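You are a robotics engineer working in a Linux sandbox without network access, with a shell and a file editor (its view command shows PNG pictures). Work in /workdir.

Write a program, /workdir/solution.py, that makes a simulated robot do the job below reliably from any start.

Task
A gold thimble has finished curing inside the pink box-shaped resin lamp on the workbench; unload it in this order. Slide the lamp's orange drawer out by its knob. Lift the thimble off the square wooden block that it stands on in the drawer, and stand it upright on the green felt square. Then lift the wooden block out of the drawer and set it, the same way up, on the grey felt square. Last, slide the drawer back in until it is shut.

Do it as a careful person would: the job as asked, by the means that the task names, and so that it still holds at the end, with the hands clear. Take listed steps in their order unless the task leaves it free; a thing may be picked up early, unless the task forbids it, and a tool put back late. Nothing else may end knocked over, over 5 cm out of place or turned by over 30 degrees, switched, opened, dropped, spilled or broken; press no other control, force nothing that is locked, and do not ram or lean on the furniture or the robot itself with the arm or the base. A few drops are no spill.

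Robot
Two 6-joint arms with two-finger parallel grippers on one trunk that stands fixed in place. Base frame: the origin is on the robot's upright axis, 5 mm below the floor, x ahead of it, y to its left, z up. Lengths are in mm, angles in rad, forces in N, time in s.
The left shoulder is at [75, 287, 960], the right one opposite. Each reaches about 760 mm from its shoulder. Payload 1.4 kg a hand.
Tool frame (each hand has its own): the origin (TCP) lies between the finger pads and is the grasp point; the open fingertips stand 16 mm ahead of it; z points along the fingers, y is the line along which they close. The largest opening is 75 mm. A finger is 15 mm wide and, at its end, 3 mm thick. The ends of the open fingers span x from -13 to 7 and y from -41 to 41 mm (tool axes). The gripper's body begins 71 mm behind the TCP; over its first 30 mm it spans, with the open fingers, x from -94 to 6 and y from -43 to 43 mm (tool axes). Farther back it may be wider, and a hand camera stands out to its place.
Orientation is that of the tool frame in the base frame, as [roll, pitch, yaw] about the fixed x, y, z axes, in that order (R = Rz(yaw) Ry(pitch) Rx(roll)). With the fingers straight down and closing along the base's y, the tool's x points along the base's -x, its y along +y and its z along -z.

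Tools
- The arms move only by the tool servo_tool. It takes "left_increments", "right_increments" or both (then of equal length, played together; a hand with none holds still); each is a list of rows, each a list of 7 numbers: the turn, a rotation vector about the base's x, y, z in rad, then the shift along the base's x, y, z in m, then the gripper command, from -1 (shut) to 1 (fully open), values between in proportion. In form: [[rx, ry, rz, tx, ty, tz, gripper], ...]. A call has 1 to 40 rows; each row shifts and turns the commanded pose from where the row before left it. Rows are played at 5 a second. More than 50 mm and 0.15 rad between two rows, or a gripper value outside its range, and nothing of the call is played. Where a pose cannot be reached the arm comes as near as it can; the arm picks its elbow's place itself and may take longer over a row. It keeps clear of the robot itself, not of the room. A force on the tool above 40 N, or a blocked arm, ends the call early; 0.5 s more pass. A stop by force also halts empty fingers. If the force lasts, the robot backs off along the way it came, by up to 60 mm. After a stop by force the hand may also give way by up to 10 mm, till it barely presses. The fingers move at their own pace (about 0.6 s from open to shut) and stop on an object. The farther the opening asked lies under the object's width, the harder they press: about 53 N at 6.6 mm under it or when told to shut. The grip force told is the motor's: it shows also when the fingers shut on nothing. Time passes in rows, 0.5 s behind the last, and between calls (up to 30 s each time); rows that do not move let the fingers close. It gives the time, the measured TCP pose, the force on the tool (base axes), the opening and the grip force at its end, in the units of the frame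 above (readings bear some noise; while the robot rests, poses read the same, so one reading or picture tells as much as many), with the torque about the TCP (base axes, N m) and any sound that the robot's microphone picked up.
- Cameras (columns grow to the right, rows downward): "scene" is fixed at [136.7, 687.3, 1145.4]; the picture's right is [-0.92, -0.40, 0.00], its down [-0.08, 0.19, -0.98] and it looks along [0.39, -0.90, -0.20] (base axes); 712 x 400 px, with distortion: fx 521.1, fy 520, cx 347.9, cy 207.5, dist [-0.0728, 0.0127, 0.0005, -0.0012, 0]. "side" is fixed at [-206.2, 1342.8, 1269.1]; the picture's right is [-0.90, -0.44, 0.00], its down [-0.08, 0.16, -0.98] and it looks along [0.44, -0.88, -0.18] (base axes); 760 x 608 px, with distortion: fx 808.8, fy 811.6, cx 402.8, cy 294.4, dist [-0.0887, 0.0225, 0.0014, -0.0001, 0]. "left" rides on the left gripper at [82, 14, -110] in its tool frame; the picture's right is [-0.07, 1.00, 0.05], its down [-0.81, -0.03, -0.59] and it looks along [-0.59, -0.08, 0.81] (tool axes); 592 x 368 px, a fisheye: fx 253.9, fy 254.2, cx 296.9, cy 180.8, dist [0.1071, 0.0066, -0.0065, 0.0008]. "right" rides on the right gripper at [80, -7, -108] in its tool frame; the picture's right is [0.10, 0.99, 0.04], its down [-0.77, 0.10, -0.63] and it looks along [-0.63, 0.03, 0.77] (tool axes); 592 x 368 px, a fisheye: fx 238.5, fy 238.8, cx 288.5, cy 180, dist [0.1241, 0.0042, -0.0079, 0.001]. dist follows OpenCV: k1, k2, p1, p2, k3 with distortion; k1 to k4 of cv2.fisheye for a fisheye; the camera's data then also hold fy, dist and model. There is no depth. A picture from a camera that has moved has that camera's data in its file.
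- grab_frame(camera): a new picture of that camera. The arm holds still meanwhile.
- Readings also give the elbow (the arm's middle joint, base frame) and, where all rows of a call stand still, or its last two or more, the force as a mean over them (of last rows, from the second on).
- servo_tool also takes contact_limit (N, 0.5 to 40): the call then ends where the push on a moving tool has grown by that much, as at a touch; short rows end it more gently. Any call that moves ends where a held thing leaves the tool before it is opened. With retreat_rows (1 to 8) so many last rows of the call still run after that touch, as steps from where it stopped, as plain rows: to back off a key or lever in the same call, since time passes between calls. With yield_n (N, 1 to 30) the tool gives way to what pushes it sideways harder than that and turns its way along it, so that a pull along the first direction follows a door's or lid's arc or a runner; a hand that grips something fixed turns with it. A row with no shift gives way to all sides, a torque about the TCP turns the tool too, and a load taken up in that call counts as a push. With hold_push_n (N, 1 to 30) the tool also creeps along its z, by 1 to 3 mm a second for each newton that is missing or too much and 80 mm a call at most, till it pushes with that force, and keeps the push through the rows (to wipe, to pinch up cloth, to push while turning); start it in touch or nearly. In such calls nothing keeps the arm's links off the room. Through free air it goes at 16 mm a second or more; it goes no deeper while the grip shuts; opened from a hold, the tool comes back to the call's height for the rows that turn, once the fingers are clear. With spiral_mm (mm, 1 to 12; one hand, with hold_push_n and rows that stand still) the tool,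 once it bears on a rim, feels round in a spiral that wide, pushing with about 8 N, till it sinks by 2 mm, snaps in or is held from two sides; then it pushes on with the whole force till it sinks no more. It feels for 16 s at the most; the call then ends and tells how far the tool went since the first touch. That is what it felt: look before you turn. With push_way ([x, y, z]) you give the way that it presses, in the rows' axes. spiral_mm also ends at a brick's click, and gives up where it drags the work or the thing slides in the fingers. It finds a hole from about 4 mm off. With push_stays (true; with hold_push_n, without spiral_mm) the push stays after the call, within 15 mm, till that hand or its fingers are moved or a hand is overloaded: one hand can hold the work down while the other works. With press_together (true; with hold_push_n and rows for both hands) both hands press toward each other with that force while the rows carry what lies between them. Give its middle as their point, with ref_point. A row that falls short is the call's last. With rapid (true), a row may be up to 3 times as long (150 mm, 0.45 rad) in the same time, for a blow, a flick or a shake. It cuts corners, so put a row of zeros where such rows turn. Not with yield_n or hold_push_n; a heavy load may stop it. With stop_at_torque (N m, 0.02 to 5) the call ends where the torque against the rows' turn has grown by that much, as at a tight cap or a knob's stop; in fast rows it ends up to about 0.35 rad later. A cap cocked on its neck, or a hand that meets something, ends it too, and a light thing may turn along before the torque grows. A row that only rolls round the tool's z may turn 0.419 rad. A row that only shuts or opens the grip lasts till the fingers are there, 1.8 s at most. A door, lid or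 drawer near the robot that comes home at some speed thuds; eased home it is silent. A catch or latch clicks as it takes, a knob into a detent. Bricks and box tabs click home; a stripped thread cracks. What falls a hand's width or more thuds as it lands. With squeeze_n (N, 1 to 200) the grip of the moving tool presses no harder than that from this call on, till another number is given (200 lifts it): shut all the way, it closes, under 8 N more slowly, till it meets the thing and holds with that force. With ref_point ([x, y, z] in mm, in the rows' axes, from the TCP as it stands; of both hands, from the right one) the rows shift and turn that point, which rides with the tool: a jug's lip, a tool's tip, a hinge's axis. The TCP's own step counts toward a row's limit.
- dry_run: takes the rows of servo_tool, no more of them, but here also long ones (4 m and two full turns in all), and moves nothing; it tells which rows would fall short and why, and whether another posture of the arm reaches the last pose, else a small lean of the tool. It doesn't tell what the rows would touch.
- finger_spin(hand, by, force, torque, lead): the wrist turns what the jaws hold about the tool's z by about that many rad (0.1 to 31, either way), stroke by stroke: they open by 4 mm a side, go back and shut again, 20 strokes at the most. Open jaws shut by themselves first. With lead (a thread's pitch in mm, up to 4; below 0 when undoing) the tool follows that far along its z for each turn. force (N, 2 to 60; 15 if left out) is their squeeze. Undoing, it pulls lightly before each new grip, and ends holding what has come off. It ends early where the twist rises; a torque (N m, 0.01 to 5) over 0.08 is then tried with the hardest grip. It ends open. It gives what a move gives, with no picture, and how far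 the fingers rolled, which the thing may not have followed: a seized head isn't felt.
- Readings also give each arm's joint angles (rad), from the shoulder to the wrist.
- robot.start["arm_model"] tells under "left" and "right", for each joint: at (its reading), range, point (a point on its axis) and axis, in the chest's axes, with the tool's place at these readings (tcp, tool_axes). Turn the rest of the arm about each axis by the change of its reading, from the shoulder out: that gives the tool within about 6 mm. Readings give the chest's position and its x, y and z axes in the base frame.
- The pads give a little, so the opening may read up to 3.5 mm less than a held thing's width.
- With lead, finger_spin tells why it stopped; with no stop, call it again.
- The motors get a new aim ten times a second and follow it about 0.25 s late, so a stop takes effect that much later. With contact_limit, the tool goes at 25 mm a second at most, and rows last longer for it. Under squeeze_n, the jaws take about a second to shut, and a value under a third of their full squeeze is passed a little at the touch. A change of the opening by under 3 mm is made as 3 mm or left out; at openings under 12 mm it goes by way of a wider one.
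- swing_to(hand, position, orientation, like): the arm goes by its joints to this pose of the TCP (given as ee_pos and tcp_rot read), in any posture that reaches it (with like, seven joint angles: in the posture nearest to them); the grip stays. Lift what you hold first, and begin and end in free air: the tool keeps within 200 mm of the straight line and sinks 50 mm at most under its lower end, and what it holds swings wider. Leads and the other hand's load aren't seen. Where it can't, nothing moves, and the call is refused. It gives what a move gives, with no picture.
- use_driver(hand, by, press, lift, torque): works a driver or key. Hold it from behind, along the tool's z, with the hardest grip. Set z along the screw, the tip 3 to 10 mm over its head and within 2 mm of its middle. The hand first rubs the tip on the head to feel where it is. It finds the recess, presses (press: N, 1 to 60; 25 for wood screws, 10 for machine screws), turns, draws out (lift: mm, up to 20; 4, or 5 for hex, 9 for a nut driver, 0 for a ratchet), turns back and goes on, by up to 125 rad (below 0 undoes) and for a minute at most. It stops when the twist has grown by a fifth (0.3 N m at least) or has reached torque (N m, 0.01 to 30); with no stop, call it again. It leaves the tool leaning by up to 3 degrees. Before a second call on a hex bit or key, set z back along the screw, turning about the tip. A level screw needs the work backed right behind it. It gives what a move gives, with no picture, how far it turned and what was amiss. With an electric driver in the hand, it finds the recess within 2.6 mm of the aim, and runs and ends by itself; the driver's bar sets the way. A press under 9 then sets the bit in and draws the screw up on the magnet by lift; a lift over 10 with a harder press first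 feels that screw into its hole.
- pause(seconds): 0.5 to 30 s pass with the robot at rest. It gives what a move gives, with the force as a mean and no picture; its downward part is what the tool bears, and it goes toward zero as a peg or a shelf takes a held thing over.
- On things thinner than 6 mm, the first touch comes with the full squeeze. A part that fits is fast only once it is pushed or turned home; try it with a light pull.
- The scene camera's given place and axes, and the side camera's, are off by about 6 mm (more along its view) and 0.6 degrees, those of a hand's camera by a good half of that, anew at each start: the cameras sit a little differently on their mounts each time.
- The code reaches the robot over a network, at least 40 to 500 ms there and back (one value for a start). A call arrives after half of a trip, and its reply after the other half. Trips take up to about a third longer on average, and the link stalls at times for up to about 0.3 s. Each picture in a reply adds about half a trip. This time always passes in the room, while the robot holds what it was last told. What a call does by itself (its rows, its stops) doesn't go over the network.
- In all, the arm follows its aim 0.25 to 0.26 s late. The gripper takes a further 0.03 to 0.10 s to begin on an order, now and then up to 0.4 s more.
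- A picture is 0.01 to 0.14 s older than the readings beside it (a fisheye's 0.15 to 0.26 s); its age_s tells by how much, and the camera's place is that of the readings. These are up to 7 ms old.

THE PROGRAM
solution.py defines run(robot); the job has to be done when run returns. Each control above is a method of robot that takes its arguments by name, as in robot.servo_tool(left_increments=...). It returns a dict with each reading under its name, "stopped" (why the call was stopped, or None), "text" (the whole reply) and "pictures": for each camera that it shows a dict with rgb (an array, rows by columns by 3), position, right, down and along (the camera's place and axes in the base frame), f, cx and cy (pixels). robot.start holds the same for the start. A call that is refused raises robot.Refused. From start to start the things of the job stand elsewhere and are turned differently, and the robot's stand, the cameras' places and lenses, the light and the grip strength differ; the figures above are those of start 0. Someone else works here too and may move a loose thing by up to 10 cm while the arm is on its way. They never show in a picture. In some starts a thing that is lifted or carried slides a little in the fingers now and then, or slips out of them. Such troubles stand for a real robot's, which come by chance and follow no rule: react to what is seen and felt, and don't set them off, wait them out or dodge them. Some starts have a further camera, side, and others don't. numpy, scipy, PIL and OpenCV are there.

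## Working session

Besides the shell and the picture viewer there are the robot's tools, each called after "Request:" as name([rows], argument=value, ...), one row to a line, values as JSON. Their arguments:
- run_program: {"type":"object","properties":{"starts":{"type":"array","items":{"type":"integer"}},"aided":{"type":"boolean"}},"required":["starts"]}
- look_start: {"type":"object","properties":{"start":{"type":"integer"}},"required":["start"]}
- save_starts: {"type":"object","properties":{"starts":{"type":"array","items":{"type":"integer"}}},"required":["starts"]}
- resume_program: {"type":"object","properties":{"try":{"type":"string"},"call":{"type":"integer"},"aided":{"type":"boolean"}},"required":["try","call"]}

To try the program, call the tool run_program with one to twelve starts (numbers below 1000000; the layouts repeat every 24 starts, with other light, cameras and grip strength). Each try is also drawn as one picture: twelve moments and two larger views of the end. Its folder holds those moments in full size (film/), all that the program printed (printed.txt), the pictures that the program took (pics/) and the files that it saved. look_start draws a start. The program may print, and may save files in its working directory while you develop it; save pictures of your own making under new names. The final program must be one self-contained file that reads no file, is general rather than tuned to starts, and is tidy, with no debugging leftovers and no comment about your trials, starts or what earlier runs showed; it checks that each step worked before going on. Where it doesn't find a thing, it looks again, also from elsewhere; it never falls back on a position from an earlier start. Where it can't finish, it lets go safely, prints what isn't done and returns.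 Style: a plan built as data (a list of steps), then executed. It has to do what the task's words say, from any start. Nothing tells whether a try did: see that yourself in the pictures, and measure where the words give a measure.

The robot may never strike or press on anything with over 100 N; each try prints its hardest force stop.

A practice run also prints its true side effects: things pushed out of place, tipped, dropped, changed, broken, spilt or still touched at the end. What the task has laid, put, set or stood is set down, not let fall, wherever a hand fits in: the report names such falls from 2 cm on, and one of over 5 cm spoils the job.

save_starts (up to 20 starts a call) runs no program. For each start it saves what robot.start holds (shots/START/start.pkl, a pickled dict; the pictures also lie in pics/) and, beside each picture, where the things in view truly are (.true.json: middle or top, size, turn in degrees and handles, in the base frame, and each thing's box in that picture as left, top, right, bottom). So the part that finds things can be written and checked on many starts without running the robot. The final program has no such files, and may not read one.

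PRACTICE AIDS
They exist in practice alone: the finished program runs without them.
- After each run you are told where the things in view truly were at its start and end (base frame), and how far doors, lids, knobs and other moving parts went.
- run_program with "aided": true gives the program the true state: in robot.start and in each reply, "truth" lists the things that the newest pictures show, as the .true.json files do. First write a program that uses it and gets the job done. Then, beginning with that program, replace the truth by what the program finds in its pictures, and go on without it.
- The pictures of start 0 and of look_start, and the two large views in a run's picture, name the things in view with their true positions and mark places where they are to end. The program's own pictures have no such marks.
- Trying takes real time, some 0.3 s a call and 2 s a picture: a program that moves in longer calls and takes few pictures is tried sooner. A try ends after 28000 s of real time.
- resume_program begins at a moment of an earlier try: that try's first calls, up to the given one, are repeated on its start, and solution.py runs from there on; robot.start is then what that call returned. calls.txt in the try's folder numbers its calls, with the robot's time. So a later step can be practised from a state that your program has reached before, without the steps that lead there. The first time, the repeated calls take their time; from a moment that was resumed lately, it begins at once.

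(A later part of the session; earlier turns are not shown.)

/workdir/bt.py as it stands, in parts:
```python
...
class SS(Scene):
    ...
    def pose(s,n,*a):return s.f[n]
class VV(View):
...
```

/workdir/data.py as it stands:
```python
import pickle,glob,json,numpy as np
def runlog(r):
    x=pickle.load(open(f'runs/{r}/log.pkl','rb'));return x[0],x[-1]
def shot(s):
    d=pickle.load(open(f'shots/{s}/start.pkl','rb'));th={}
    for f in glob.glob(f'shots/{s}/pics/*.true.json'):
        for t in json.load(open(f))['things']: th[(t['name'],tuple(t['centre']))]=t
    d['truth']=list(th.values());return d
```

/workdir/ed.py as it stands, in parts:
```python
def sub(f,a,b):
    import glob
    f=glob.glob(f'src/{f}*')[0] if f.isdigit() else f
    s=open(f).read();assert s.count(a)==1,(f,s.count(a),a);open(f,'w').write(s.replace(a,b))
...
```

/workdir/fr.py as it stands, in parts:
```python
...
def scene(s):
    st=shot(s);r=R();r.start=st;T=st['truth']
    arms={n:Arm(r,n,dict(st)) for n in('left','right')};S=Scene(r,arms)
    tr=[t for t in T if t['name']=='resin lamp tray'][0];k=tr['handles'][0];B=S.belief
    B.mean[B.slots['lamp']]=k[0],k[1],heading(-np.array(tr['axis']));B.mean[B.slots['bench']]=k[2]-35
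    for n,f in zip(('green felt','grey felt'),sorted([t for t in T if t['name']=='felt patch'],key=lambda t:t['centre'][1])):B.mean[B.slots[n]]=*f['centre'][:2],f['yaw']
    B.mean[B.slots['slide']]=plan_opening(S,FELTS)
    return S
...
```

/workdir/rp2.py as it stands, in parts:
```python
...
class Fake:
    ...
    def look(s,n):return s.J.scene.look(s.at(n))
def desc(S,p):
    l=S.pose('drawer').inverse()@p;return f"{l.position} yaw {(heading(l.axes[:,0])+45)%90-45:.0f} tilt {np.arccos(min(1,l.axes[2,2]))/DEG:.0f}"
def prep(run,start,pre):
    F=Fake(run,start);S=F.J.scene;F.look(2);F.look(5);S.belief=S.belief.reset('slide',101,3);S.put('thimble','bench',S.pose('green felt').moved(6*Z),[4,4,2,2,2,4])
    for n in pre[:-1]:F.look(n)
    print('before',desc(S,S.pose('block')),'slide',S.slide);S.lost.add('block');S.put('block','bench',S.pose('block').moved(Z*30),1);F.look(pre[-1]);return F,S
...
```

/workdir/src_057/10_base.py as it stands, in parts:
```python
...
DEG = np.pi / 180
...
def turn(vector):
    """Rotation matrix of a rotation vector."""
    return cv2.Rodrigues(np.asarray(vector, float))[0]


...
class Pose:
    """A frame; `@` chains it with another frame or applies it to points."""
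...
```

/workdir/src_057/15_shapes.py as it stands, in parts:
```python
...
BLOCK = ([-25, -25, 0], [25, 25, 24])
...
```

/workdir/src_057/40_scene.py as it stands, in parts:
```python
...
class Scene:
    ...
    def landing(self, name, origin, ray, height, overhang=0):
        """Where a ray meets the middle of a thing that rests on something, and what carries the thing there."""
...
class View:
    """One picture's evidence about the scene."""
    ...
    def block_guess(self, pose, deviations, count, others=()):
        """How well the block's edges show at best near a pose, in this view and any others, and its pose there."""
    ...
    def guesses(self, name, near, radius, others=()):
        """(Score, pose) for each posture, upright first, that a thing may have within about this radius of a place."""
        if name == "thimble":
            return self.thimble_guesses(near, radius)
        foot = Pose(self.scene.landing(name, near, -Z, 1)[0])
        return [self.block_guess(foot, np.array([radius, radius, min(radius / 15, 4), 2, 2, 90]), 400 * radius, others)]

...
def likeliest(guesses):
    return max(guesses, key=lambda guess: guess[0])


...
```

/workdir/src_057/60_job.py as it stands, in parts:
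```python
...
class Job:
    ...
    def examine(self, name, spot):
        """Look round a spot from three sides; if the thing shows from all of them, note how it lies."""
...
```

```bash
cd /workdir && ls runs/057_start12015/pics | head -150 | tr '\n' ' '; echo; awk '{printf "%s:%s:%s ", $1,$2,substr($4,1,1)}' runs/057_start12015/calls.txt | head -c 2000; echo; cat mm.py; echo ---; cat drop6.py; echo ---; cat bd.py; echo ---; cat bt2.py; ls runs/042_start4821 runs/027_start1034; sed -n 1,40p replay.py
```

```text
000_left.json 000_left.png 000_right.json 000_right.png 000_scene.json 000_scene.png 000_side.json 000_side.png 002_left.json 002_left.png 005_right.json 005_right.png 008_left.json 008_left.png 010_left.json 010_left.png 012_left.json 012_left.png 018_left.json 018_left.png 020_right.json 020_right.png 023_right.json 023_right.png 025_right.json 025_right.png 030_right.json 030_right.png 032_left.json 032_left.png 034_right.json 034_right.png 035_left.json 035_left.png 038_right.json 038_right.png 039_left.json 039_left.png 041_right.json 041_right.png 042_left.json 042_left.png 050_left.json 050_left.png 053_left.json 053_left.png 059_right.json 059_right.png 061_right.json 061_right.png 064_right.json 064_right.png 069_right.json 069_right.png 072_right.json 072_right.png 074_right.json 074_right.png 077_right.json 077_right.png 081_right.json 081_right.png 083_right.json 083_right.png 086_right.json 086_right.png 092_right.json 092_right.png 094_right.json 094_right.png 097_right.json 097_right.png 102_right.json 102_right.png 109_right.json 109_right.png 112_left.json 112_left.png 114_left.json 114_left.png 117_left.json 117_left.png 119_left.json 119_left.png 123_left.json 123_left.png 127_left.json 127_left.png 129_left.json 129_left.png 132_left.json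 132_left.png 135_right.json 135_right.png 139_left.json 139_left.png 141_left.json 141_left.png 144_left.json 144_left.png 147_left.json 147_left.png 151_left.json 151_left.png 153_left.json 153_left.png 155_left.json 155_left.png 159_right.json 159_right.png 162_left.json 162_left.png 165_left.json 165_left.png 167_left.json 167_left.png 170_left.json 170_left.png 174_left.json 174_left.png 176_left.json 176_left.png 178_left.json 178_left.png 182_right.json 182_right.png 185_right.json 185_right.png 187_right.json 187_right.png 190_right.json 190_right.png 193_right.json 193_right.png 195_left.json 195_left.png 197_left.json 197_left.png 200_left.json 200_left.png 202_left.json 202_left.png 205_left.json 205_left.png 209_left.json 209_left.png 211_left.json 211_left.png 213_left.json 213_left.png 
1:2.6:s 2:3.0:g 3:6.2:s 4:6.7:g 5:11.6:s 6:12.0:g 7:14.2:s 8:14.7:g 9:16.4:s 10:16.8:g 11:18.5:s 12:19.9:s 13:22.8:s 14:23.2:g 15:27.7:s 16:28.1:g 17:29.9:s 18:30.3:g 19:32.5:s 20:32.9:g 21:34.8:s 22:37.6:s 23:39.5:s 24:40.0:g 25:40.9:g 26:43.5:s 27:43.9:g 28:44.7:g 29:47.3:s 30:47.8:g 31:48.7:g 32:50.7:s 33:51.2:g 34:52.1:g 35:54.9:s 36:56.7:s 37:60.5:s 38:63.4:s 39:65.2:s 40:65.6:g 41:70.3:s 42:70.7:g 43:74.0:s 44:77.4:s 45:78.5:s 46:79.0:g 47:81.3:s 48:81.8:g 49:84.3:s 50:84.8:g 51:86.5:s 52:90.1:s 53:91.8:s 54:92.2:g 55:97.5:s 56:98.0:g 57:100.2:s 58:100.6:g 59:103.3:s 60:103.8:g 61:106.7:s 62:108.9:s 63:109.3:g 64:112.6:s 65:113.1:g 66:115.8:s 67:116.2:g 68:119.2:s 69:121.8:s 70:125.2:s 71:126.5:s 72:127.0:g 73:129.1:s 74:129.4:g 75:131.8:s 76:132.2:g 77:134.2:s 78:137.4:s 79:139.2:s 80:139.6:g 81:143.8:s 82:145.7:s 83:147.8:s 84:149.6:s 85:153.5:s 86:153.9:g 87:157.2:s 88:157.7:g 89:161.6:s 90:162.0:g 91:166.0:s 92:166.4:g 93:171.6:s 94:172.1:g 95:175.9:s 96:178.8:s 97:179.3:g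 98:181.9:s 99:185.3:s 100:185.8:g 101:189.9:s 102:190.3:g 103:195.5:s 104:196.0:g 105:199.8:s 106:202.8:s 107:203.3:g 108:205.9:s 109:209.5:s 110:209.9:g 111:214.5:s 112:214.9:g 113:220.0:s 114:220.5:g 115:224.0:s 116:227.6:s 117:228.1:g 118:231.2:s 119:234.7:s 120:235.1:g 121:239.6:s 122:240.0:g 123:245.2:s 124:245.6:g 125:249.5:s 126:253.1:s 127:253.5:g 128:256.8:s 129:260.2:s 130:260.7:g 131:265.2:s 132:265.7:g 133:270.8:s 134:271.2:g 135:274.7:s 136:278.5:s 137:278.9:g 138:282.5:s 139:285.8:s 140:286.2:g 141:290.9:s 142:291.3:g 143:296.5:s 144:296.9:g 145:300.3:s 146:304.1:s 147:304.6:g 148:308.0:s 149:311.2:s 150:311.7:g 151:315.4:s 152:315.8:g 153:320.9:s 154:321.3:g 155:324.8:s 156:327.8:s 157:328.2:g 158:330.0:s 159:330.5:g 160:334.2:s 161:334.7:g 162:339.2:s 163:339.6:g 164:344.7:s 165:345.1:g 166:348.7:s 167:351.8:s 168:352.2:g 169:354.8:s 170:358.2:s 171:358.6:g 172:363.2:s 173:363.6:g 174:368.7:s 175:369.1:g 176:372.9:s 177:375.8:s 178:376.2:g 179:379.0:s 180:382.4:s 181:382.
import sys
from PIL import Image,ImageDraw
d=sys.argv[1];names=sys.argv[2].split(',');cols=int(sys.argv[3]) if len(sys.argv)>3 else 3
box=tuple(map(int,sys.argv[4].split(','))) if len(sys.argv)>4 else (0,0,592,368)
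s=float(sys.argv[5]) if len(sys.argv)>5 else 1
w,h=int((box[2]-box[0])*s),int((box[3]-box[1])*s)
M=Image.new('RGB',(w*cols,h*((len(names)+cols-1)//cols)))
import glob
for i,n in enumerate(names):
    p=glob.glob(f'runs/{d}/pics/{int(n):03d}_*.png')[0]
    im=Image.open(p).convert('RGB').crop(box).resize((w,h),Image.LANCZOS)
    ImageDraw.Draw(im).text((3,3),n,fill='white')
    M.paste(im,(w*(i%cols),h*(i//cols)))
M.save('m.png')
---

# deliberate low drops at lift (dev only)
DROPS2={'block':[40]}
_close=Job.close_on
def close_on(J,arm,name):
    _close(J,arm,name)
    if DROPS2.get(name):
        h=J.hand(arm);J.go(arm,Pose(h.position+(0,4,DROPS2[name].pop(0)),turn(Y*-.03)@h.axes),stride=10)
        arm.grip(arm.read('grip_width')+5);arm.grip(0)
        raise Failed('DROPPED ON PURPOSE')
Job.close_on=close_on
# lay the thimble down on the felt on purpose (dev only)
DROPS={'thimble':[1]}
_place=Job.place
def place(J,name):
    if DROPS.get(name):
        DROPS[name].pop();S=J.scene;arm=S.arms[S.carrier[name]];rg=np.random.default_rng(int(arm.readings['time']*10))
        J.go(arm,*plan_route(S,arm,name,plan_set_down(S,arm,name,30,True).moved(Z*38)),stride=14)
        g=S.relative(arm.name,name);top=S.pose('green felt')@(Z*6);st=bearing(arm,top)-heading(np.cross(g.axes[:,1],Z));So=Solids(S)
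        for _ in range(200):
            ax=turn(Z*(st+rg.uniform(-180,180))*DEG)@turn(g.axes[:,1]*rg.choice([-80,80])*DEG);h=Pose(top+Z*13-10*ax[:,2]*(X+Y),ax)@g
            if not strain(S,arm,h,h.moved(Z*40)) and So.crowding(arm,h,35,[name])[0]<5:break
        J.go(arm,h.moved(Z*60),stride=20);S.look(arm);J.go(arm,h,stride=8);arm.grip(32);J.go(arm,h.moved(Z*50),stride=10)
        raise Failed('DROPPED ON PURPOSE yaw %.0f'%heading(ax[:,2]))
    _place(J,name)
Job.place=place
---
# data set of recorded block searches: three views each, with the camera in the drawer's frame and the true block
import re
from rp2 import *
D=[]
for f in sorted(glob.glob('runs/*/dev.txt')):
    L=open(f).read().split('\n')
    if not any('guess block' in l for l in L):continue
    C,LK,st=pickle.load(open(f[:-7]+'log.pkl','rb'));G=[c[2] for c in C if c[0]=='grab'];idx=[];cur=None
    for l in L:
        m=re.match(r'\s+L(\d+) ',l)
        if m:cur=int(m[1])
        if 'guess block' in l:idx.append(cur)
    tri=[i for i in idx if i+1 in idx and i+2 in idx and i-1 not in idx]
    print(f[5:-8],'cams' in st,idx,tri,'truth' in G[0])
    if 'cams' not in st:continue
    for i in tri:
        vs=[]
        for k in(i,i+1,i+2):
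            c=st['cams'][k];P={n:Pose(*v) for n,v in c[2].items()};vs.append((LK[k][1],Pose(c[0],c[1]).inverse()@P['drawer']))
        di=P['drawer'].inverse();near=di@st['cams'][i][2]['block'][0];T={}
        for k in range(i-1,i+3):T.update({t['name']:t for t in G[k].get('truth',[])})
        tr=None
        if 'printing block' in T and 'resin lamp tray' in T:
            t=T['resin lamp tray'];h=np.array(t['handles'][0]);y=heading(-np.array(t['axis']));d=Pose(h-35*Z,turn(Z*y*DEG)).inverse();b=T['printing block']
            tr=(d@np.r_[b['centre'][:2],b['foot_top_z'][0]],(b['yaw']-y+45)%90-45,b['tilt'])
        D.append(dict(run=f[5:-8],i=i,views=[(p,(q.position,q.axes)) for p,q in vs],frames={n:((di@p).position,(di@p).axes) for n,p in P.items()},near=near,truth=tr))
for run,start,pre,ex,tr in(('037_start456790',456790,(83,88,91,106),(108,111,113),(np.array([75,5,13.]),0,0)),('037_start71234',71234,(103,),(106,108,111),None)):
    F,S=prep(run,start,pre);vs=[]
    for n in ex:V=F.look(n);q=V.camera(S.belief).inverse()@S.pose('drawer');vs.append((F.d,(q.position,q.axes)))
    D.append(dict(run=run,i=0,views=vs,frames={n:(S.relative(n,'drawer').position,S.relative(n,'drawer').axes) for n in list(SHAPES)+['bench']},near=S.relative('block','drawer').position,truth=tr))
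pickle.dump(D,open('bd.pkl','wb'));print(len(D))
---
from bt import *
for d in D:
    S=SS(d);V=[VV(S,*v) for v in d['views']];t0=time.process_time();s,p=common_block(V,d['near']);t=d['truth']
    print('%.2f'%s,t and '%.0fmm'%np.linalg.norm(p.position-t[0]),'%.1fs'%(time.process_time()-t0),end=' | ')
runs/027_start1034:
calls.txt
dev.txt
film
film.png
log.pkl
pics
printed.txt
solution.py

runs/042_start4821:
calls.txt
dev.txt
film
film.png
log.pkl
pics
printed.txt
solution.py
# replay.py RUN [stop_call] : run current sources on a logged run's replies (exec 'hook' afterwards via -i)
import sys,glob,pickle
for f in sorted(glob.glob('src/*.py'))+['ovl.py','dev.py']:exec(compile(open(f).read(),f,'exec'))
REPLAY=1
class Done(BaseException):pass
class Rep:
    class Refused(Exception):pass
    def __init__(s,run,stop=10**9):s.C,_,s.start=pickle.load(open(f'runs/{run}/log.pkl','rb'));s.i=0;s.stop=stop
    def nxt(s,k):
        if s.i>=min(s.stop,len(s.C)) or s.C[s.i][0]!=k:raise Done()
        s.i+=1;return s.C[s.i-1][2]
    def servo_tool(s,**k):return s.nxt('servo')
    def grab_frame(s,**k):return s.nxt('grab')
_init=Job.__init__
def init(s,r):
    global J;J=s;_init(s,r)
Job.__init__=init
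def replay(name,stop=10**9,quiet=True):
    import io,contextlib
    CALLS.clear();LOOKS.clear();TR.clear();buf=io.StringIO()
    with contextlib.redirect_stdout(buf if quiet else sys.stdout):
        try:run(Rep(name,stop))
        except Done:pass
    return J,buf.getvalue()
```

```bash
cd /workdir && python mm.py 057_start12015 112,114,117,119,123,127 3; cat rp2.py; cat bt.py
```

```text
# replay saved pictures of a clean try (arm readings rebuilt from the cameras' places)
import sys,time
from data import *
from PIL import Image
for f in sorted(glob.glob('src/[1-6]*.py')):exec(compile(open(f).read(),f,'exec'))
np.set_printoptions(linewidth=220,suppress=True,precision=1)
class Fake:
    def __init__(s,run,start):
        s.run=run;s.start=shot(start);s.J=Job(s);s.mounts={n:Picture(s.start['pictures'][n],a.pose()).mount for n,a in s.J.scene.arms.items()}
    def at(s,n):
        p=glob.glob(f'runs/{s.run}/pics/{n:03d}_*.png')[0];name=p.split('_')[-1][:-4];d=json.load(open(p[:-4]+'.json'));d['rgb']=np.array(Image.open(p).convert('RGB'));s.d=d
        a=s.J.scene.arms[name];t=Picture(d,Pose()).mount@s.mounts[name].inverse();q=np.zeros(7);q[a.chain.used]=a.chain.solve(t)[0]
        a.readings.update({f'{name}_ee_pos':t.position,f'{name}_tcp_rot':Rotation.from_matrix(t.axes).as_euler('xyz'),f'{name}_joint angles':q});return a
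    def grab_frame(s,camera):return {'pictures':{camera:s.d}}
    def look(s,n):return s.J.scene.look(s.at(n))
def desc(S,p):
    l=S.pose('drawer').inverse()@p;return f"{l.position} yaw {(heading(l.axes[:,0])+45)%90-45:.0f} tilt {np.arccos(min(1,l.axes[2,2]))/DEG:.0f}"
def prep(run,start,pre):
    F=Fake(run,start);S=F.J.scene;F.look(2);F.look(5);S.belief=S.belief.reset('slide',101,3);S.put('thimble','bench',S.pose('green felt').moved(6*Z),[4,4,2,2,2,4])
    for n in pre[:-1]:F.look(n)
    print('before',desc(S,S.pose('block')),'slide',S.slide);S.lost.add('block');S.put('block','bench',S.pose('block').moved(Z*30),1);F.look(pre[-1]);return F,S
if __name__=='__main__':
  for run,start,pre,ex in(('037_start456790',456790,(83,88,91,106),(108,111,113)),('037_start71234',71234,(103,),(106,108,111))):
    F,S=prep(run,start,pre);it=iter(ex);J=F.J;J.park=lambda *a:0;J.look_down=lambda *a:F.look(next(it))
    g0=View.guesses
    def g(V,*a):
        r=g0(V,*a);print('  view',sorted(V.sighted),'%.2f'%r[0][0],desc(S,r[0][1]));return r
    View.guesses=g;print(J.examine('block',S.pose('block').position),desc(S,S.pose('block')),S.carrier,'slide',S.slide);View.guesses=g0
    try:a,gr=plan_grasp(S,'block');print(a.name)
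    except Failed as e:print(e)
from rp2 import *
D=pickle.load(open('bd.pkl','rb'))
class SS(Scene):
    def __init__(s,d):s.f={n:Pose(*v) for n,v in d['frames'].items()};s.carrier={};s.belief=None
    def pose(s,n,*a):return s.f[n]
class VV(View):
    def __init__(s,S,p,q):s.scene=S;s.picture=Picture(p,Pose());s.drawer=Pose(*q)
    def camera(s,b):return s.drawer.inverse()
def joint(S,views,near,radius):
    pose=Pose(S.landing('block',near,-Z,1)[0]);deviations=np.array([radius,radius,min(radius/15,4),2,2,90]);to_lamp=S.pose('lamp').inverse()
    random=np.random.default_rng(0);changes=random.normal(size=(400*radius,6))*deviations
    for step in (4,2.5,1.5,0.8,0.4,0):
        positions=pose.position+changes[:,:3];axes=Rotation.from_rotvec(changes[:,3:]*DEG).as_matrix()
        al=np.array([v.picture.block_scores(v.drawer@positions,v.drawer.axes@axes) for v in views]);scores=al.mean(0)*((to_lamp@positions)[:,0]<25)
        best=np.argsort(0.004*((changes/deviations)**2).sum(1)-scores)[:40];guess=scores[best[0]],Pose(positions[best[0]],axes[best[0]]),al[:,best[0]]
        changes=changes[best].repeat(20,0)+random.normal(size=(800,6))*np.minimum(step,deviations/2)
    return guess
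if __name__=='__main__':
  for d in D:
    S=SS(d);V=[VV(S,*v) for v in d['views']];t0=time.time()
    one=[v.guesses('block',d['near'],50)[0] for v in V]
    J=[joint(S,V,p,15) for p in [d['near']]+[g[1].position for g in one]];b=max(J,key=lambda g:g[0])
    false=max((joint(S,V,b[1].position+np.r_[o,0],15) for o in((40,-115),(40,115),(-90,0),(-60,90),(-60,-90),(0,-140))),key=lambda g:g[0]*(np.linalg.norm(g[1].position-b[1].position)>45))
    t=d['truth'];print(d['run'][:3],d['run'][9:],d['i'],'true',t and (t[0].round(),round(t[1]),t[2]),'| one',*['%.2f@%.0f'%(g[0],np.linalg.norm(g[1].position-b[1].position)) for g in one],'| joint %.2f'%b[0],desc(S,b[1]),'| false %.2f'%false[0],false[1].position[:2].round())
```

View /workdir/m.png

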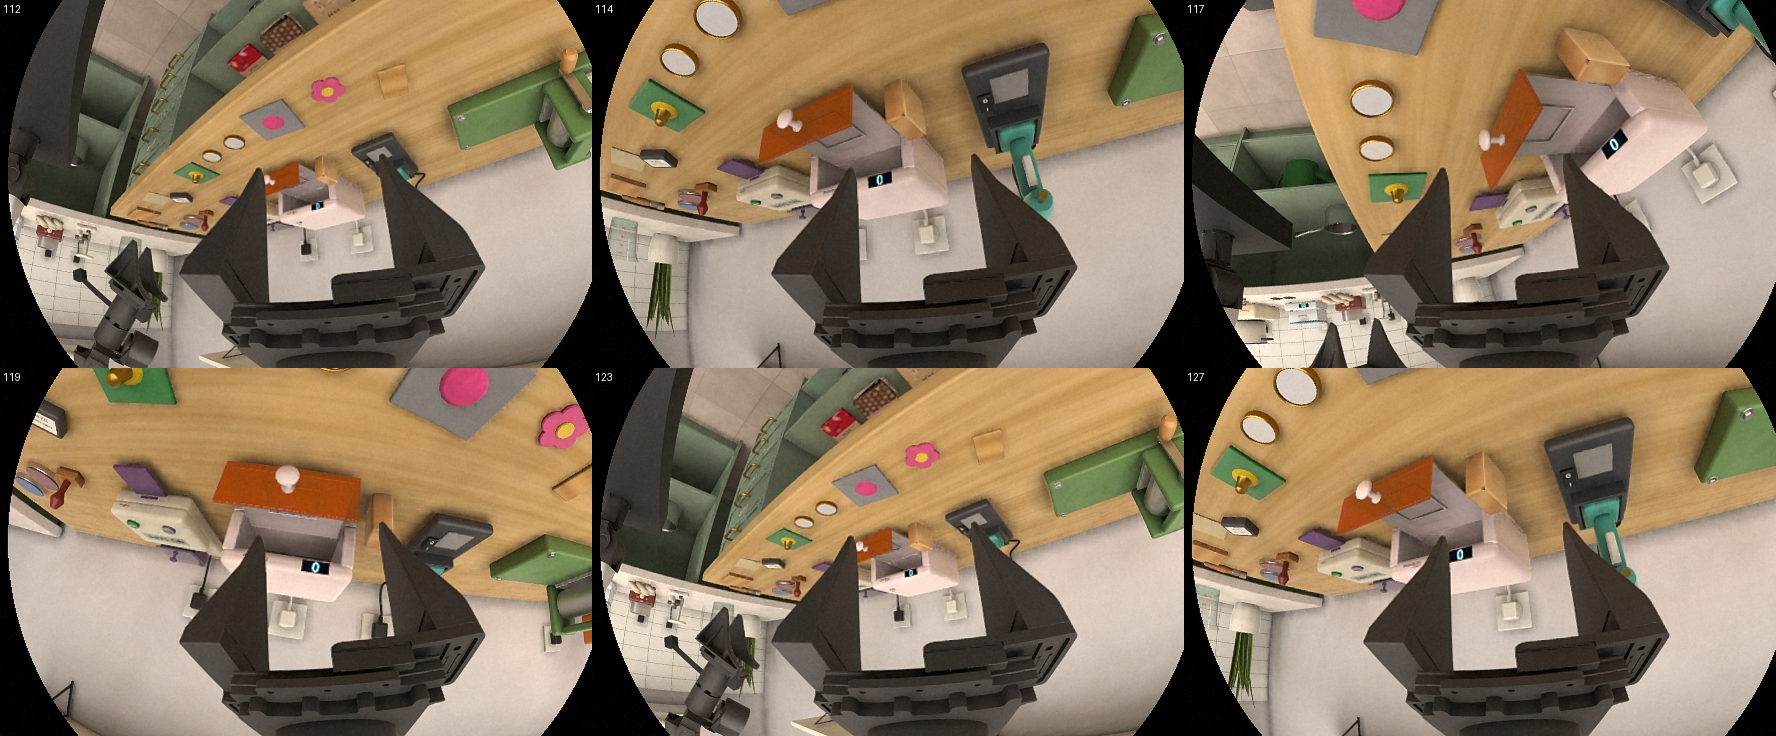

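```bash
cd /workdir && cat plantest.py | head -50; echo ----; cat pt9.py; echo ----; cat data.py; echo ---; cat ed.py; ls shots | tr '\n' ' '; nproc
```

```text
import sys,time
from data import *
for f in sorted(glob.glob('src/[1-5]*.py')):exec(compile(open(f).read(),f,'exec'))
np.set_printoptions(linewidth=220,suppress=True,precision=0)
class R:pass
_f=cheapest
def cheapest(o,w):
    o=list(o);global COST;COST=1e9;c={id(x[1:][-1]) if not isinstance(x[-1],int) else tuple(x[1:]):x[0] for x in o}
    def w2(*a):
        global COST;r=w(*a);COST=min(COST,r[0]+c[id(a[-1]) if not isinstance(a[-1],int) else a]);return r
    return _f(o,w2)
pit=lambda p:'%.0f/%.0f'%(np.arccos(-p.axes[2,2])/DEG,heading(p.axes[:,2]))
for s in range(24):
    st=shot(s);r=R();r.start=st;arms={n:Arm(r,n,dict(st)) for n in('left','right')};S=Scene(r,arms);T=st['truth'];t0=time.time()
    tr=[t for t in T if t['name']=='resin lamp tray'][0];k=tr['handles'][0];B=S.belief
    B.mean[B.slots['lamp']]=k[0],k[1],heading(-np.array(tr['axis']));B.mean[B.slots['bench']]=k[2]-35;B.mean[B.slots['slide']]=88 if s in(9,16,17,19,21) else 102
    for n,f in zip(('green felt','grey felt'),sorted([t for t in T if t['name']=='felt patch'],key=lambda t:t['centre'][1])):B.mean[B.slots[n]]=*f['centre'][:2],f['yaw']
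    B.mean[B.slots['slide']]=plan_opening(S,FELTS)
    out=[s,'%.0f'%S.slide,pit(plan_rest(S,arms['left']))]
    try:
      for n,f,w in(('thimble','green felt',30),('block','grey felt',63)):
        a,g=plan_grasp(S,n);h=S.pose(n)@g;out+=['|',n[:3],a.name[0],pit(g),'cr%.0f'%Solids(S).crowding(a,h,GRIPS[n]['opening'],['thimble','block'])[0]]
        q=a.chain.solve(h)[0];a.joints=lambda q=q:q;S.put(n,a.name,S.pose(n),1)
        p=plan_set_down(S,a,n,w)@g.inverse();out+=['->',(p.position-S.pose(f).position)[:2],pit(p@g),'cr%.0f'%Solids(S).crowding(a,p@g,w,[n])[0],'c%.0f'%COST]
        S.put(n,'bench',p,1)
      g=None
      for o in(50,0):g=plan_knob_grasp(S,arms['right'],o,g);out+=['| knob',pit(g),'c%.0f'%COST,'cam%.0f'%(g@arms['right'].camera_place)[2]];S.belief.mean[B.slots['slide']]=o
    except Failed as e:out+=[e]
    print(*out,'%.1fs'%(time.time()-t0))
----
exec(open('pt8.py').read().split('def plan(')[0])
o=[]
for s in range(24):
    J,S=setup(s,1);r='%d:'%s
    for n,w in(('thimble',30),('block',63)):
        a,g=plan_grasp(S,n);P=S.pose(n)@g;q=S.joints_for(a,P)[0];a.joints=lambda q=q:q
        c=Solids(S).crowding(a,P,GRIPS[n]['opening'],[n,'block'])[0];S.put(n,a.name,S.pose(n),1)
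        G=plan_set_down(S,a,n,w,True);S.put(n,'bench',G@g.inverse(),1)
        r+=' %s%.0f/c%.0f/d%.0f'%(a.name[0],np.arccos(-P.axes[2,2])/DEG,c,np.linalg.norm(S.relative(n,FELTS[n]).position[:2]))
    o.append(r)
print(*o,sep='\n')
----
import pickle,glob,json,numpy as np
def runlog(r):
    x=pickle.load(open(f'runs/{r}/log.pkl','rb'));return x[0],x[-1]
def shot(s):
    d=pickle.load(open(f'shots/{s}/start.pkl','rb'));th={}
    for f in glob.glob(f'shots/{s}/pics/*.true.json'):
        for t in json.load(open(f))['things']: th[(t['name'],tuple(t['centre']))]=t
    d['truth']=list(th.values());return d
---
def sub(f,a,b):
    import glob
    f=glob.glob(f'src/{f}*')[0] if f.isdigit() else f
    s=open(f).read();assert s.count(a)==1,(f,s.count(a),a);open(f,'w').write(s.replace(a,b))
def cut(f,a,b,new):
    import glob;f=glob.glob(f'src/{f}*')[0];s=open(f).read();i=s.index(a);j=s.index(b,i) if b else len(s);open(f,'w').write(s[:i]+new+s[j:])
0 1 10 11 12 12015 13 14 15 16 17 18 19 2 20 21 22 23 24 25 3 4 456790 48 49 5 6 7 71234 8 9 2
```

```bash
cd /workdir && cat pt8.py | head -30; diff -r src src_057 && echo same
```

```text
exec(open('pt3.py').read().split('def one')[0])
exec(open(sys.argv[1]+'/60_job.py').read())
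def setup(s,extra=0):
    st=shot(s);r=R();r.start=st;J=Job(r);S=J.scene;T=st['truth']
    tr=[t for t in T if t['name']=='resin lamp tray'][0];h=tr['handles'][0];B=S.belief
    B.mean[B.slots['lamp']]=h[0],h[1],heading(-np.array(tr['axis']));B.mean[B.slots['bench']]=h[2]-35
    for n,f in zip(('green felt','grey felt'),sorted([t for t in T if t['name']=='felt patch'],key=lambda t:t['centre'][1])):B.mean[B.slots[n]]=*f['centre'][:2],f['yaw']
    B.mean[B.slots['slide']]=plan_opening(S,FELTS)+extra
    return J,S
def plan(s,extra,side=None):
    J,S=setup(s,extra);n='thimble';arms=S.arms
    if side:
        S.arms={side:arms[side]}
    a,g=plan_grasp(S,n);S.arms=arms
    q=S.joints_for(a,S.pose(n)@g)[0];a.joints=lambda q=q:q;S.put(n,a.name,S.pose(n),1)
    G=plan_set_down(S,a,n,30,True);S.put(n,'bench',G@g.inverse(),1)
    S.put('block','bench',S.pose('grey felt').moved(Z*6),1)
    k=plan_knob_grasp(S,J.right,50,None);sol=Solids(S);sol.boxes=[b for b in sol.boxes if b[0]=='thimble']
    f=FINGER_SKIN+Y*20;room=sol.room(S.pose('drawer')@k@np.vstack([f,f*(1,-1,1)]),np.zeros((1,3)),[])[0]
    print(s,'slide %3.0f'%S.slide,a.name[0],'felt in drawer',S.relative('green felt','drawer').position[:2].round(),'thimble in drawer',S.relative(n,'drawer').position[:2].round(),'in felt',S.relative(n,'green felt').position[:2].round(),'yaw %4.0f pitch %2.0f'%(heading(np.cross(G.axes[:,1],Z)),np.arccos(-G.axes[2,2])/DEG),'knob room %4.1f'%room,'kz',k.axes[:,2].round(2))
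if len(sys.argv)>2:
    for s in (19,):
        for extra in (-2,0,3):
            for side in('left','right'):plan(s,extra,side)
    for s in (9,16,17):plan(s,1)
    J,S=setup(19);S.put('block','bench',S.pose('grey felt').moved(Z*6),1)
    k=plan_knob_grasp(S,J.right,50,None);f=FINGER_SKIN+Y*20;P=k@np.vstack([f,f*(1,-1,1)])
    T=lathe([(9.5,6),(9,12),(8,18),(7,24),(4.5,27),(0,28.5)],24)
    print('true clearance of default grasp; rows y, cols x',list(range(-32,9,4)))
    for y in range(12,-57,-6):print('%4d'%y,*['%3.0f'%np.linalg.norm((T+(x,y,0))[:,None]-P,axis=2).min() for x in range(-32,9,4)])
same
```

```bash
cd /workdir && cat > e2.py <<'EOF'
from ed import sub, cut
sub('15', '''LYING_TILT = 99    # degrees from upright, of the tapered thimble on its side
''', '''LYING_TILT = 99    # degrees from upright, of the tapered thimble on its side
ON_EDGE, UPSIDE_DOWN = Pose(Z * BLOCK[1][1], turn(X * 90 * DEG)), Pose(Z * BLOCK[1][2], turn(X * 180 * DEG))
''')
sub('40', '''        foot = Pose(self.scene.landing(name, near, -Z, 1)[0])
        return [self.block_guess(foot, np.array([radius, radius, min(radius / 15, 4), 2, 2, 90]), 400 * radius, others)]
''', '''        foot, deviations = Pose(self.scene.landing(name, near, -Z, 1)[0]), [radius, radius, min(radius / 15, 4), 2, 2, 90]
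        return [self.block_guess(pose, np.array(deviations), 400 * radius, others) for pose in (foot, foot @ ON_EDGE)]
''')
sub('40', '''    return likeliest(views[0].guesses("block", place, 15, views[1:])[0] for place in places)
''', '''    return likeliest(guess for place in places for guess in views[0].guesses("block", place, 15, views[1:]))
''')
EOF
python e2.py && cat > bt3.py <<'EOF'
from bt import *
for d in D:
    S=SS(d);V=[VV(S,*v) for v in d['views']];t0=time.process_time();t=d['truth']
    one=[v.guesses('block',d['near'],50) for v in V]
    places=[d['near']]+[likeliest(g)[1].position for g in one]
    G=[V[0].guesses('block',p,15,V[1:]) for p in places];f=likeliest(g[0] for g in G);e=likeliest(g[1] for g in G)
    print(d['run'][:3],d['run'][9:],'one',*['%.2f/%.2f'%(g[0][0],g[1][0]) for g in one],'joint %.2f/%.2f'%(f[0],e[0]),t and '%.0fmm t%s'%(np.linalg.norm(f[1].position-t[0]),t[2]),'%.1fs'%(time.process_time()-t0))
EOF
python bt3.py
cat > bt4.py <<'EOF'
from rp2 import *
F,S=prep('057_start12015',12015,(81,83,92))
J=F.J;J.park=lambda *a:0
g0=View.guesses
def g(V,*a):
    r=g0(V,*a);print('  view',len(a),*['%.2f %s'%(s,desc(S,p)) for s,p in r]);return r
View.guesses=g
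it=iter((114,117,119));J.look_down=lambda *a:F.look(next(it))
print(J.examine('block',S.pose('drawer')@(70,110,40)),desc(S,S.pose('block')),S.carrier,'slide',S.slide)
EOF
python bt4.py; ls runs/057_start12015/pics | grep png | sed -n 25,42p | tr '\n' ' '
```

```text
018 6 one 0.47/0.32 0.31/0.33 0.44/0.35 joint 0.27/0.22 None 5.7s
019 210 one 0.45/0.33 0.51/0.35 0.43/0.31 joint 0.44/0.24 None 5.5s
021 13 one 0.50/0.32 0.49/0.34 0.51/0.36 joint 0.45/0.23 1mm t5 5.8s
021 20 one 0.44/0.37 0.46/0.38 0.46/0.31 joint 0.42/0.23 2mm t0 5.9s
021 20 one 0.44/0.42 0.49/0.35 0.46/0.29 joint 0.42/0.22 2mm t0 6.2s
021 20 one 0.44/0.38 0.47/0.39 0.46/0.29 joint 0.43/0.22 2mm t0 6.4s
021 20 one 0.42/0.33 0.48/0.35 0.48/0.32 joint 0.43/0.22 1mm t5 6.2s
022 20 one 0.43/0.39 0.44/0.36 0.44/0.32 joint 0.40/0.24 2mm t0 5.8s
022 209 one 0.47/0.35 0.47/0.36 0.46/0.33 joint 0.44/0.24 2mm t0 5.2s
022 5 one 0.46/0.45 0.44/0.29 0.45/0.42 joint 0.43/0.22 1mm t6 5.3s
022 7 one 0.39/0.39 0.45/0.43 0.46/0.43 joint 0.37/0.30 3mm t0 4.8s
023 243 one 0.68/0.41 0.61/0.38 0.63/0.37 joint 0.50/0.32 None 5.6s
028 2412 one 0.59/0.41 0.55/0.31 0.58/0.37 joint 0.53/0.28 2mm t0 5.3s
028 2412 one 0.61/0.41 0.60/0.37 0.56/0.34 joint 0.50/0.30 2mm t0 5.9s
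028 2419 one 0.42/0.33 0.43/0.34 0.44/0.42 joint 0.38/0.24 1mm t18 5.4s
032 3004 one 0.43/0.42 0.47/0.38 0.46/0.34 joint 0.42/0.21 2mm t0 5.7s
034 1016 one 0.47/0.34 0.44/0.27 0.50/0.46 joint 0.40/0.24 3mm t0 6.3s
034 1016 one 0.45/0.36 0.41/0.26 0.49/0.44 joint 0.39/0.22 3mm t0 5.3s
037 456790 one 0.49/0.47 0.47/0.44 0.47/0.45 joint 0.38/0.36 2mm t0 5.7s
037 71234 one 0.49/0.34 0.45/0.36 0.45/0.41 joint 0.40/0.22 None 5.3s
before [74.2  0.  12.8] yaw -0 tilt 0 slide 100.62354047535857
  view 3 0.35 [51.4 10.6 -3. ] yaw -4 tilt 2 0.46 [ 70.1 115.1  22.6] yaw 5 tilt 86
  view 3 0.27 [74.4 99.1  0.9] yaw -1 tilt 1 0.43 [ 68.6 116.2  25.5] yaw 3 tilt 88
  view 3 0.37 [76.2 98.3  1.5] yaw 22 tilt 2 0.33 [ 73.  117.8  24.9] yaw 3 tilt 90
  view 3 0.35 [50.5 11.1 -2. ] yaw 2 tilt 2 0.49 [ 78.8 112.1  17.6] yaw 5 tilt 86
  view 3 0.31 [35.4 13.9 -3. ] yaw 11 tilt 2 0.45 [ 72.  114.3  22.3] yaw 5 tilt 89
  view 3 0.39 [ 87.5 128.3  -6.6] yaw 13 tilt 2 0.37 [ 80.4 119.2  20.1] yaw 2 tilt 90
  view 4 0.26 [76.8 88.7  0.5] yaw 5 tilt 0 0.37 [ 69.1 115.7  24.2] yaw 3 tilt 89
  view 4 0.26 [76.8 89.   0.6] yaw 5 tilt 1 0.37 [ 69.4 115.4  25. ] yaw 4 tilt 88
  view 4 0.26 [76.2 89.2  1.3] yaw 5 tilt 1 0.38 [ 70.1 115.2  24.6] yaw 4 tilt 88
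  view 4 0.24 [82.5 97.4  1.2] yaw 20 tilt 1 0.38 [ 69.7 115.7  24.8] yaw 4 tilt 88
True [ 69.7 115.7  24.8] yaw 4 tilt 88 {'thimble': 'bench', 'block': 'bench'} slide 98.17959036543508
061_right.png 064_right.png 069_right.png 072_right.png 074_right.png 077_right.png 081_right.png 083_right.png 086_right.png 092_right.png 094_right.png 097_right.png 102_right.png 109_right.png 112_left.png 114_left.png 117_left.png 119_left.png 
```

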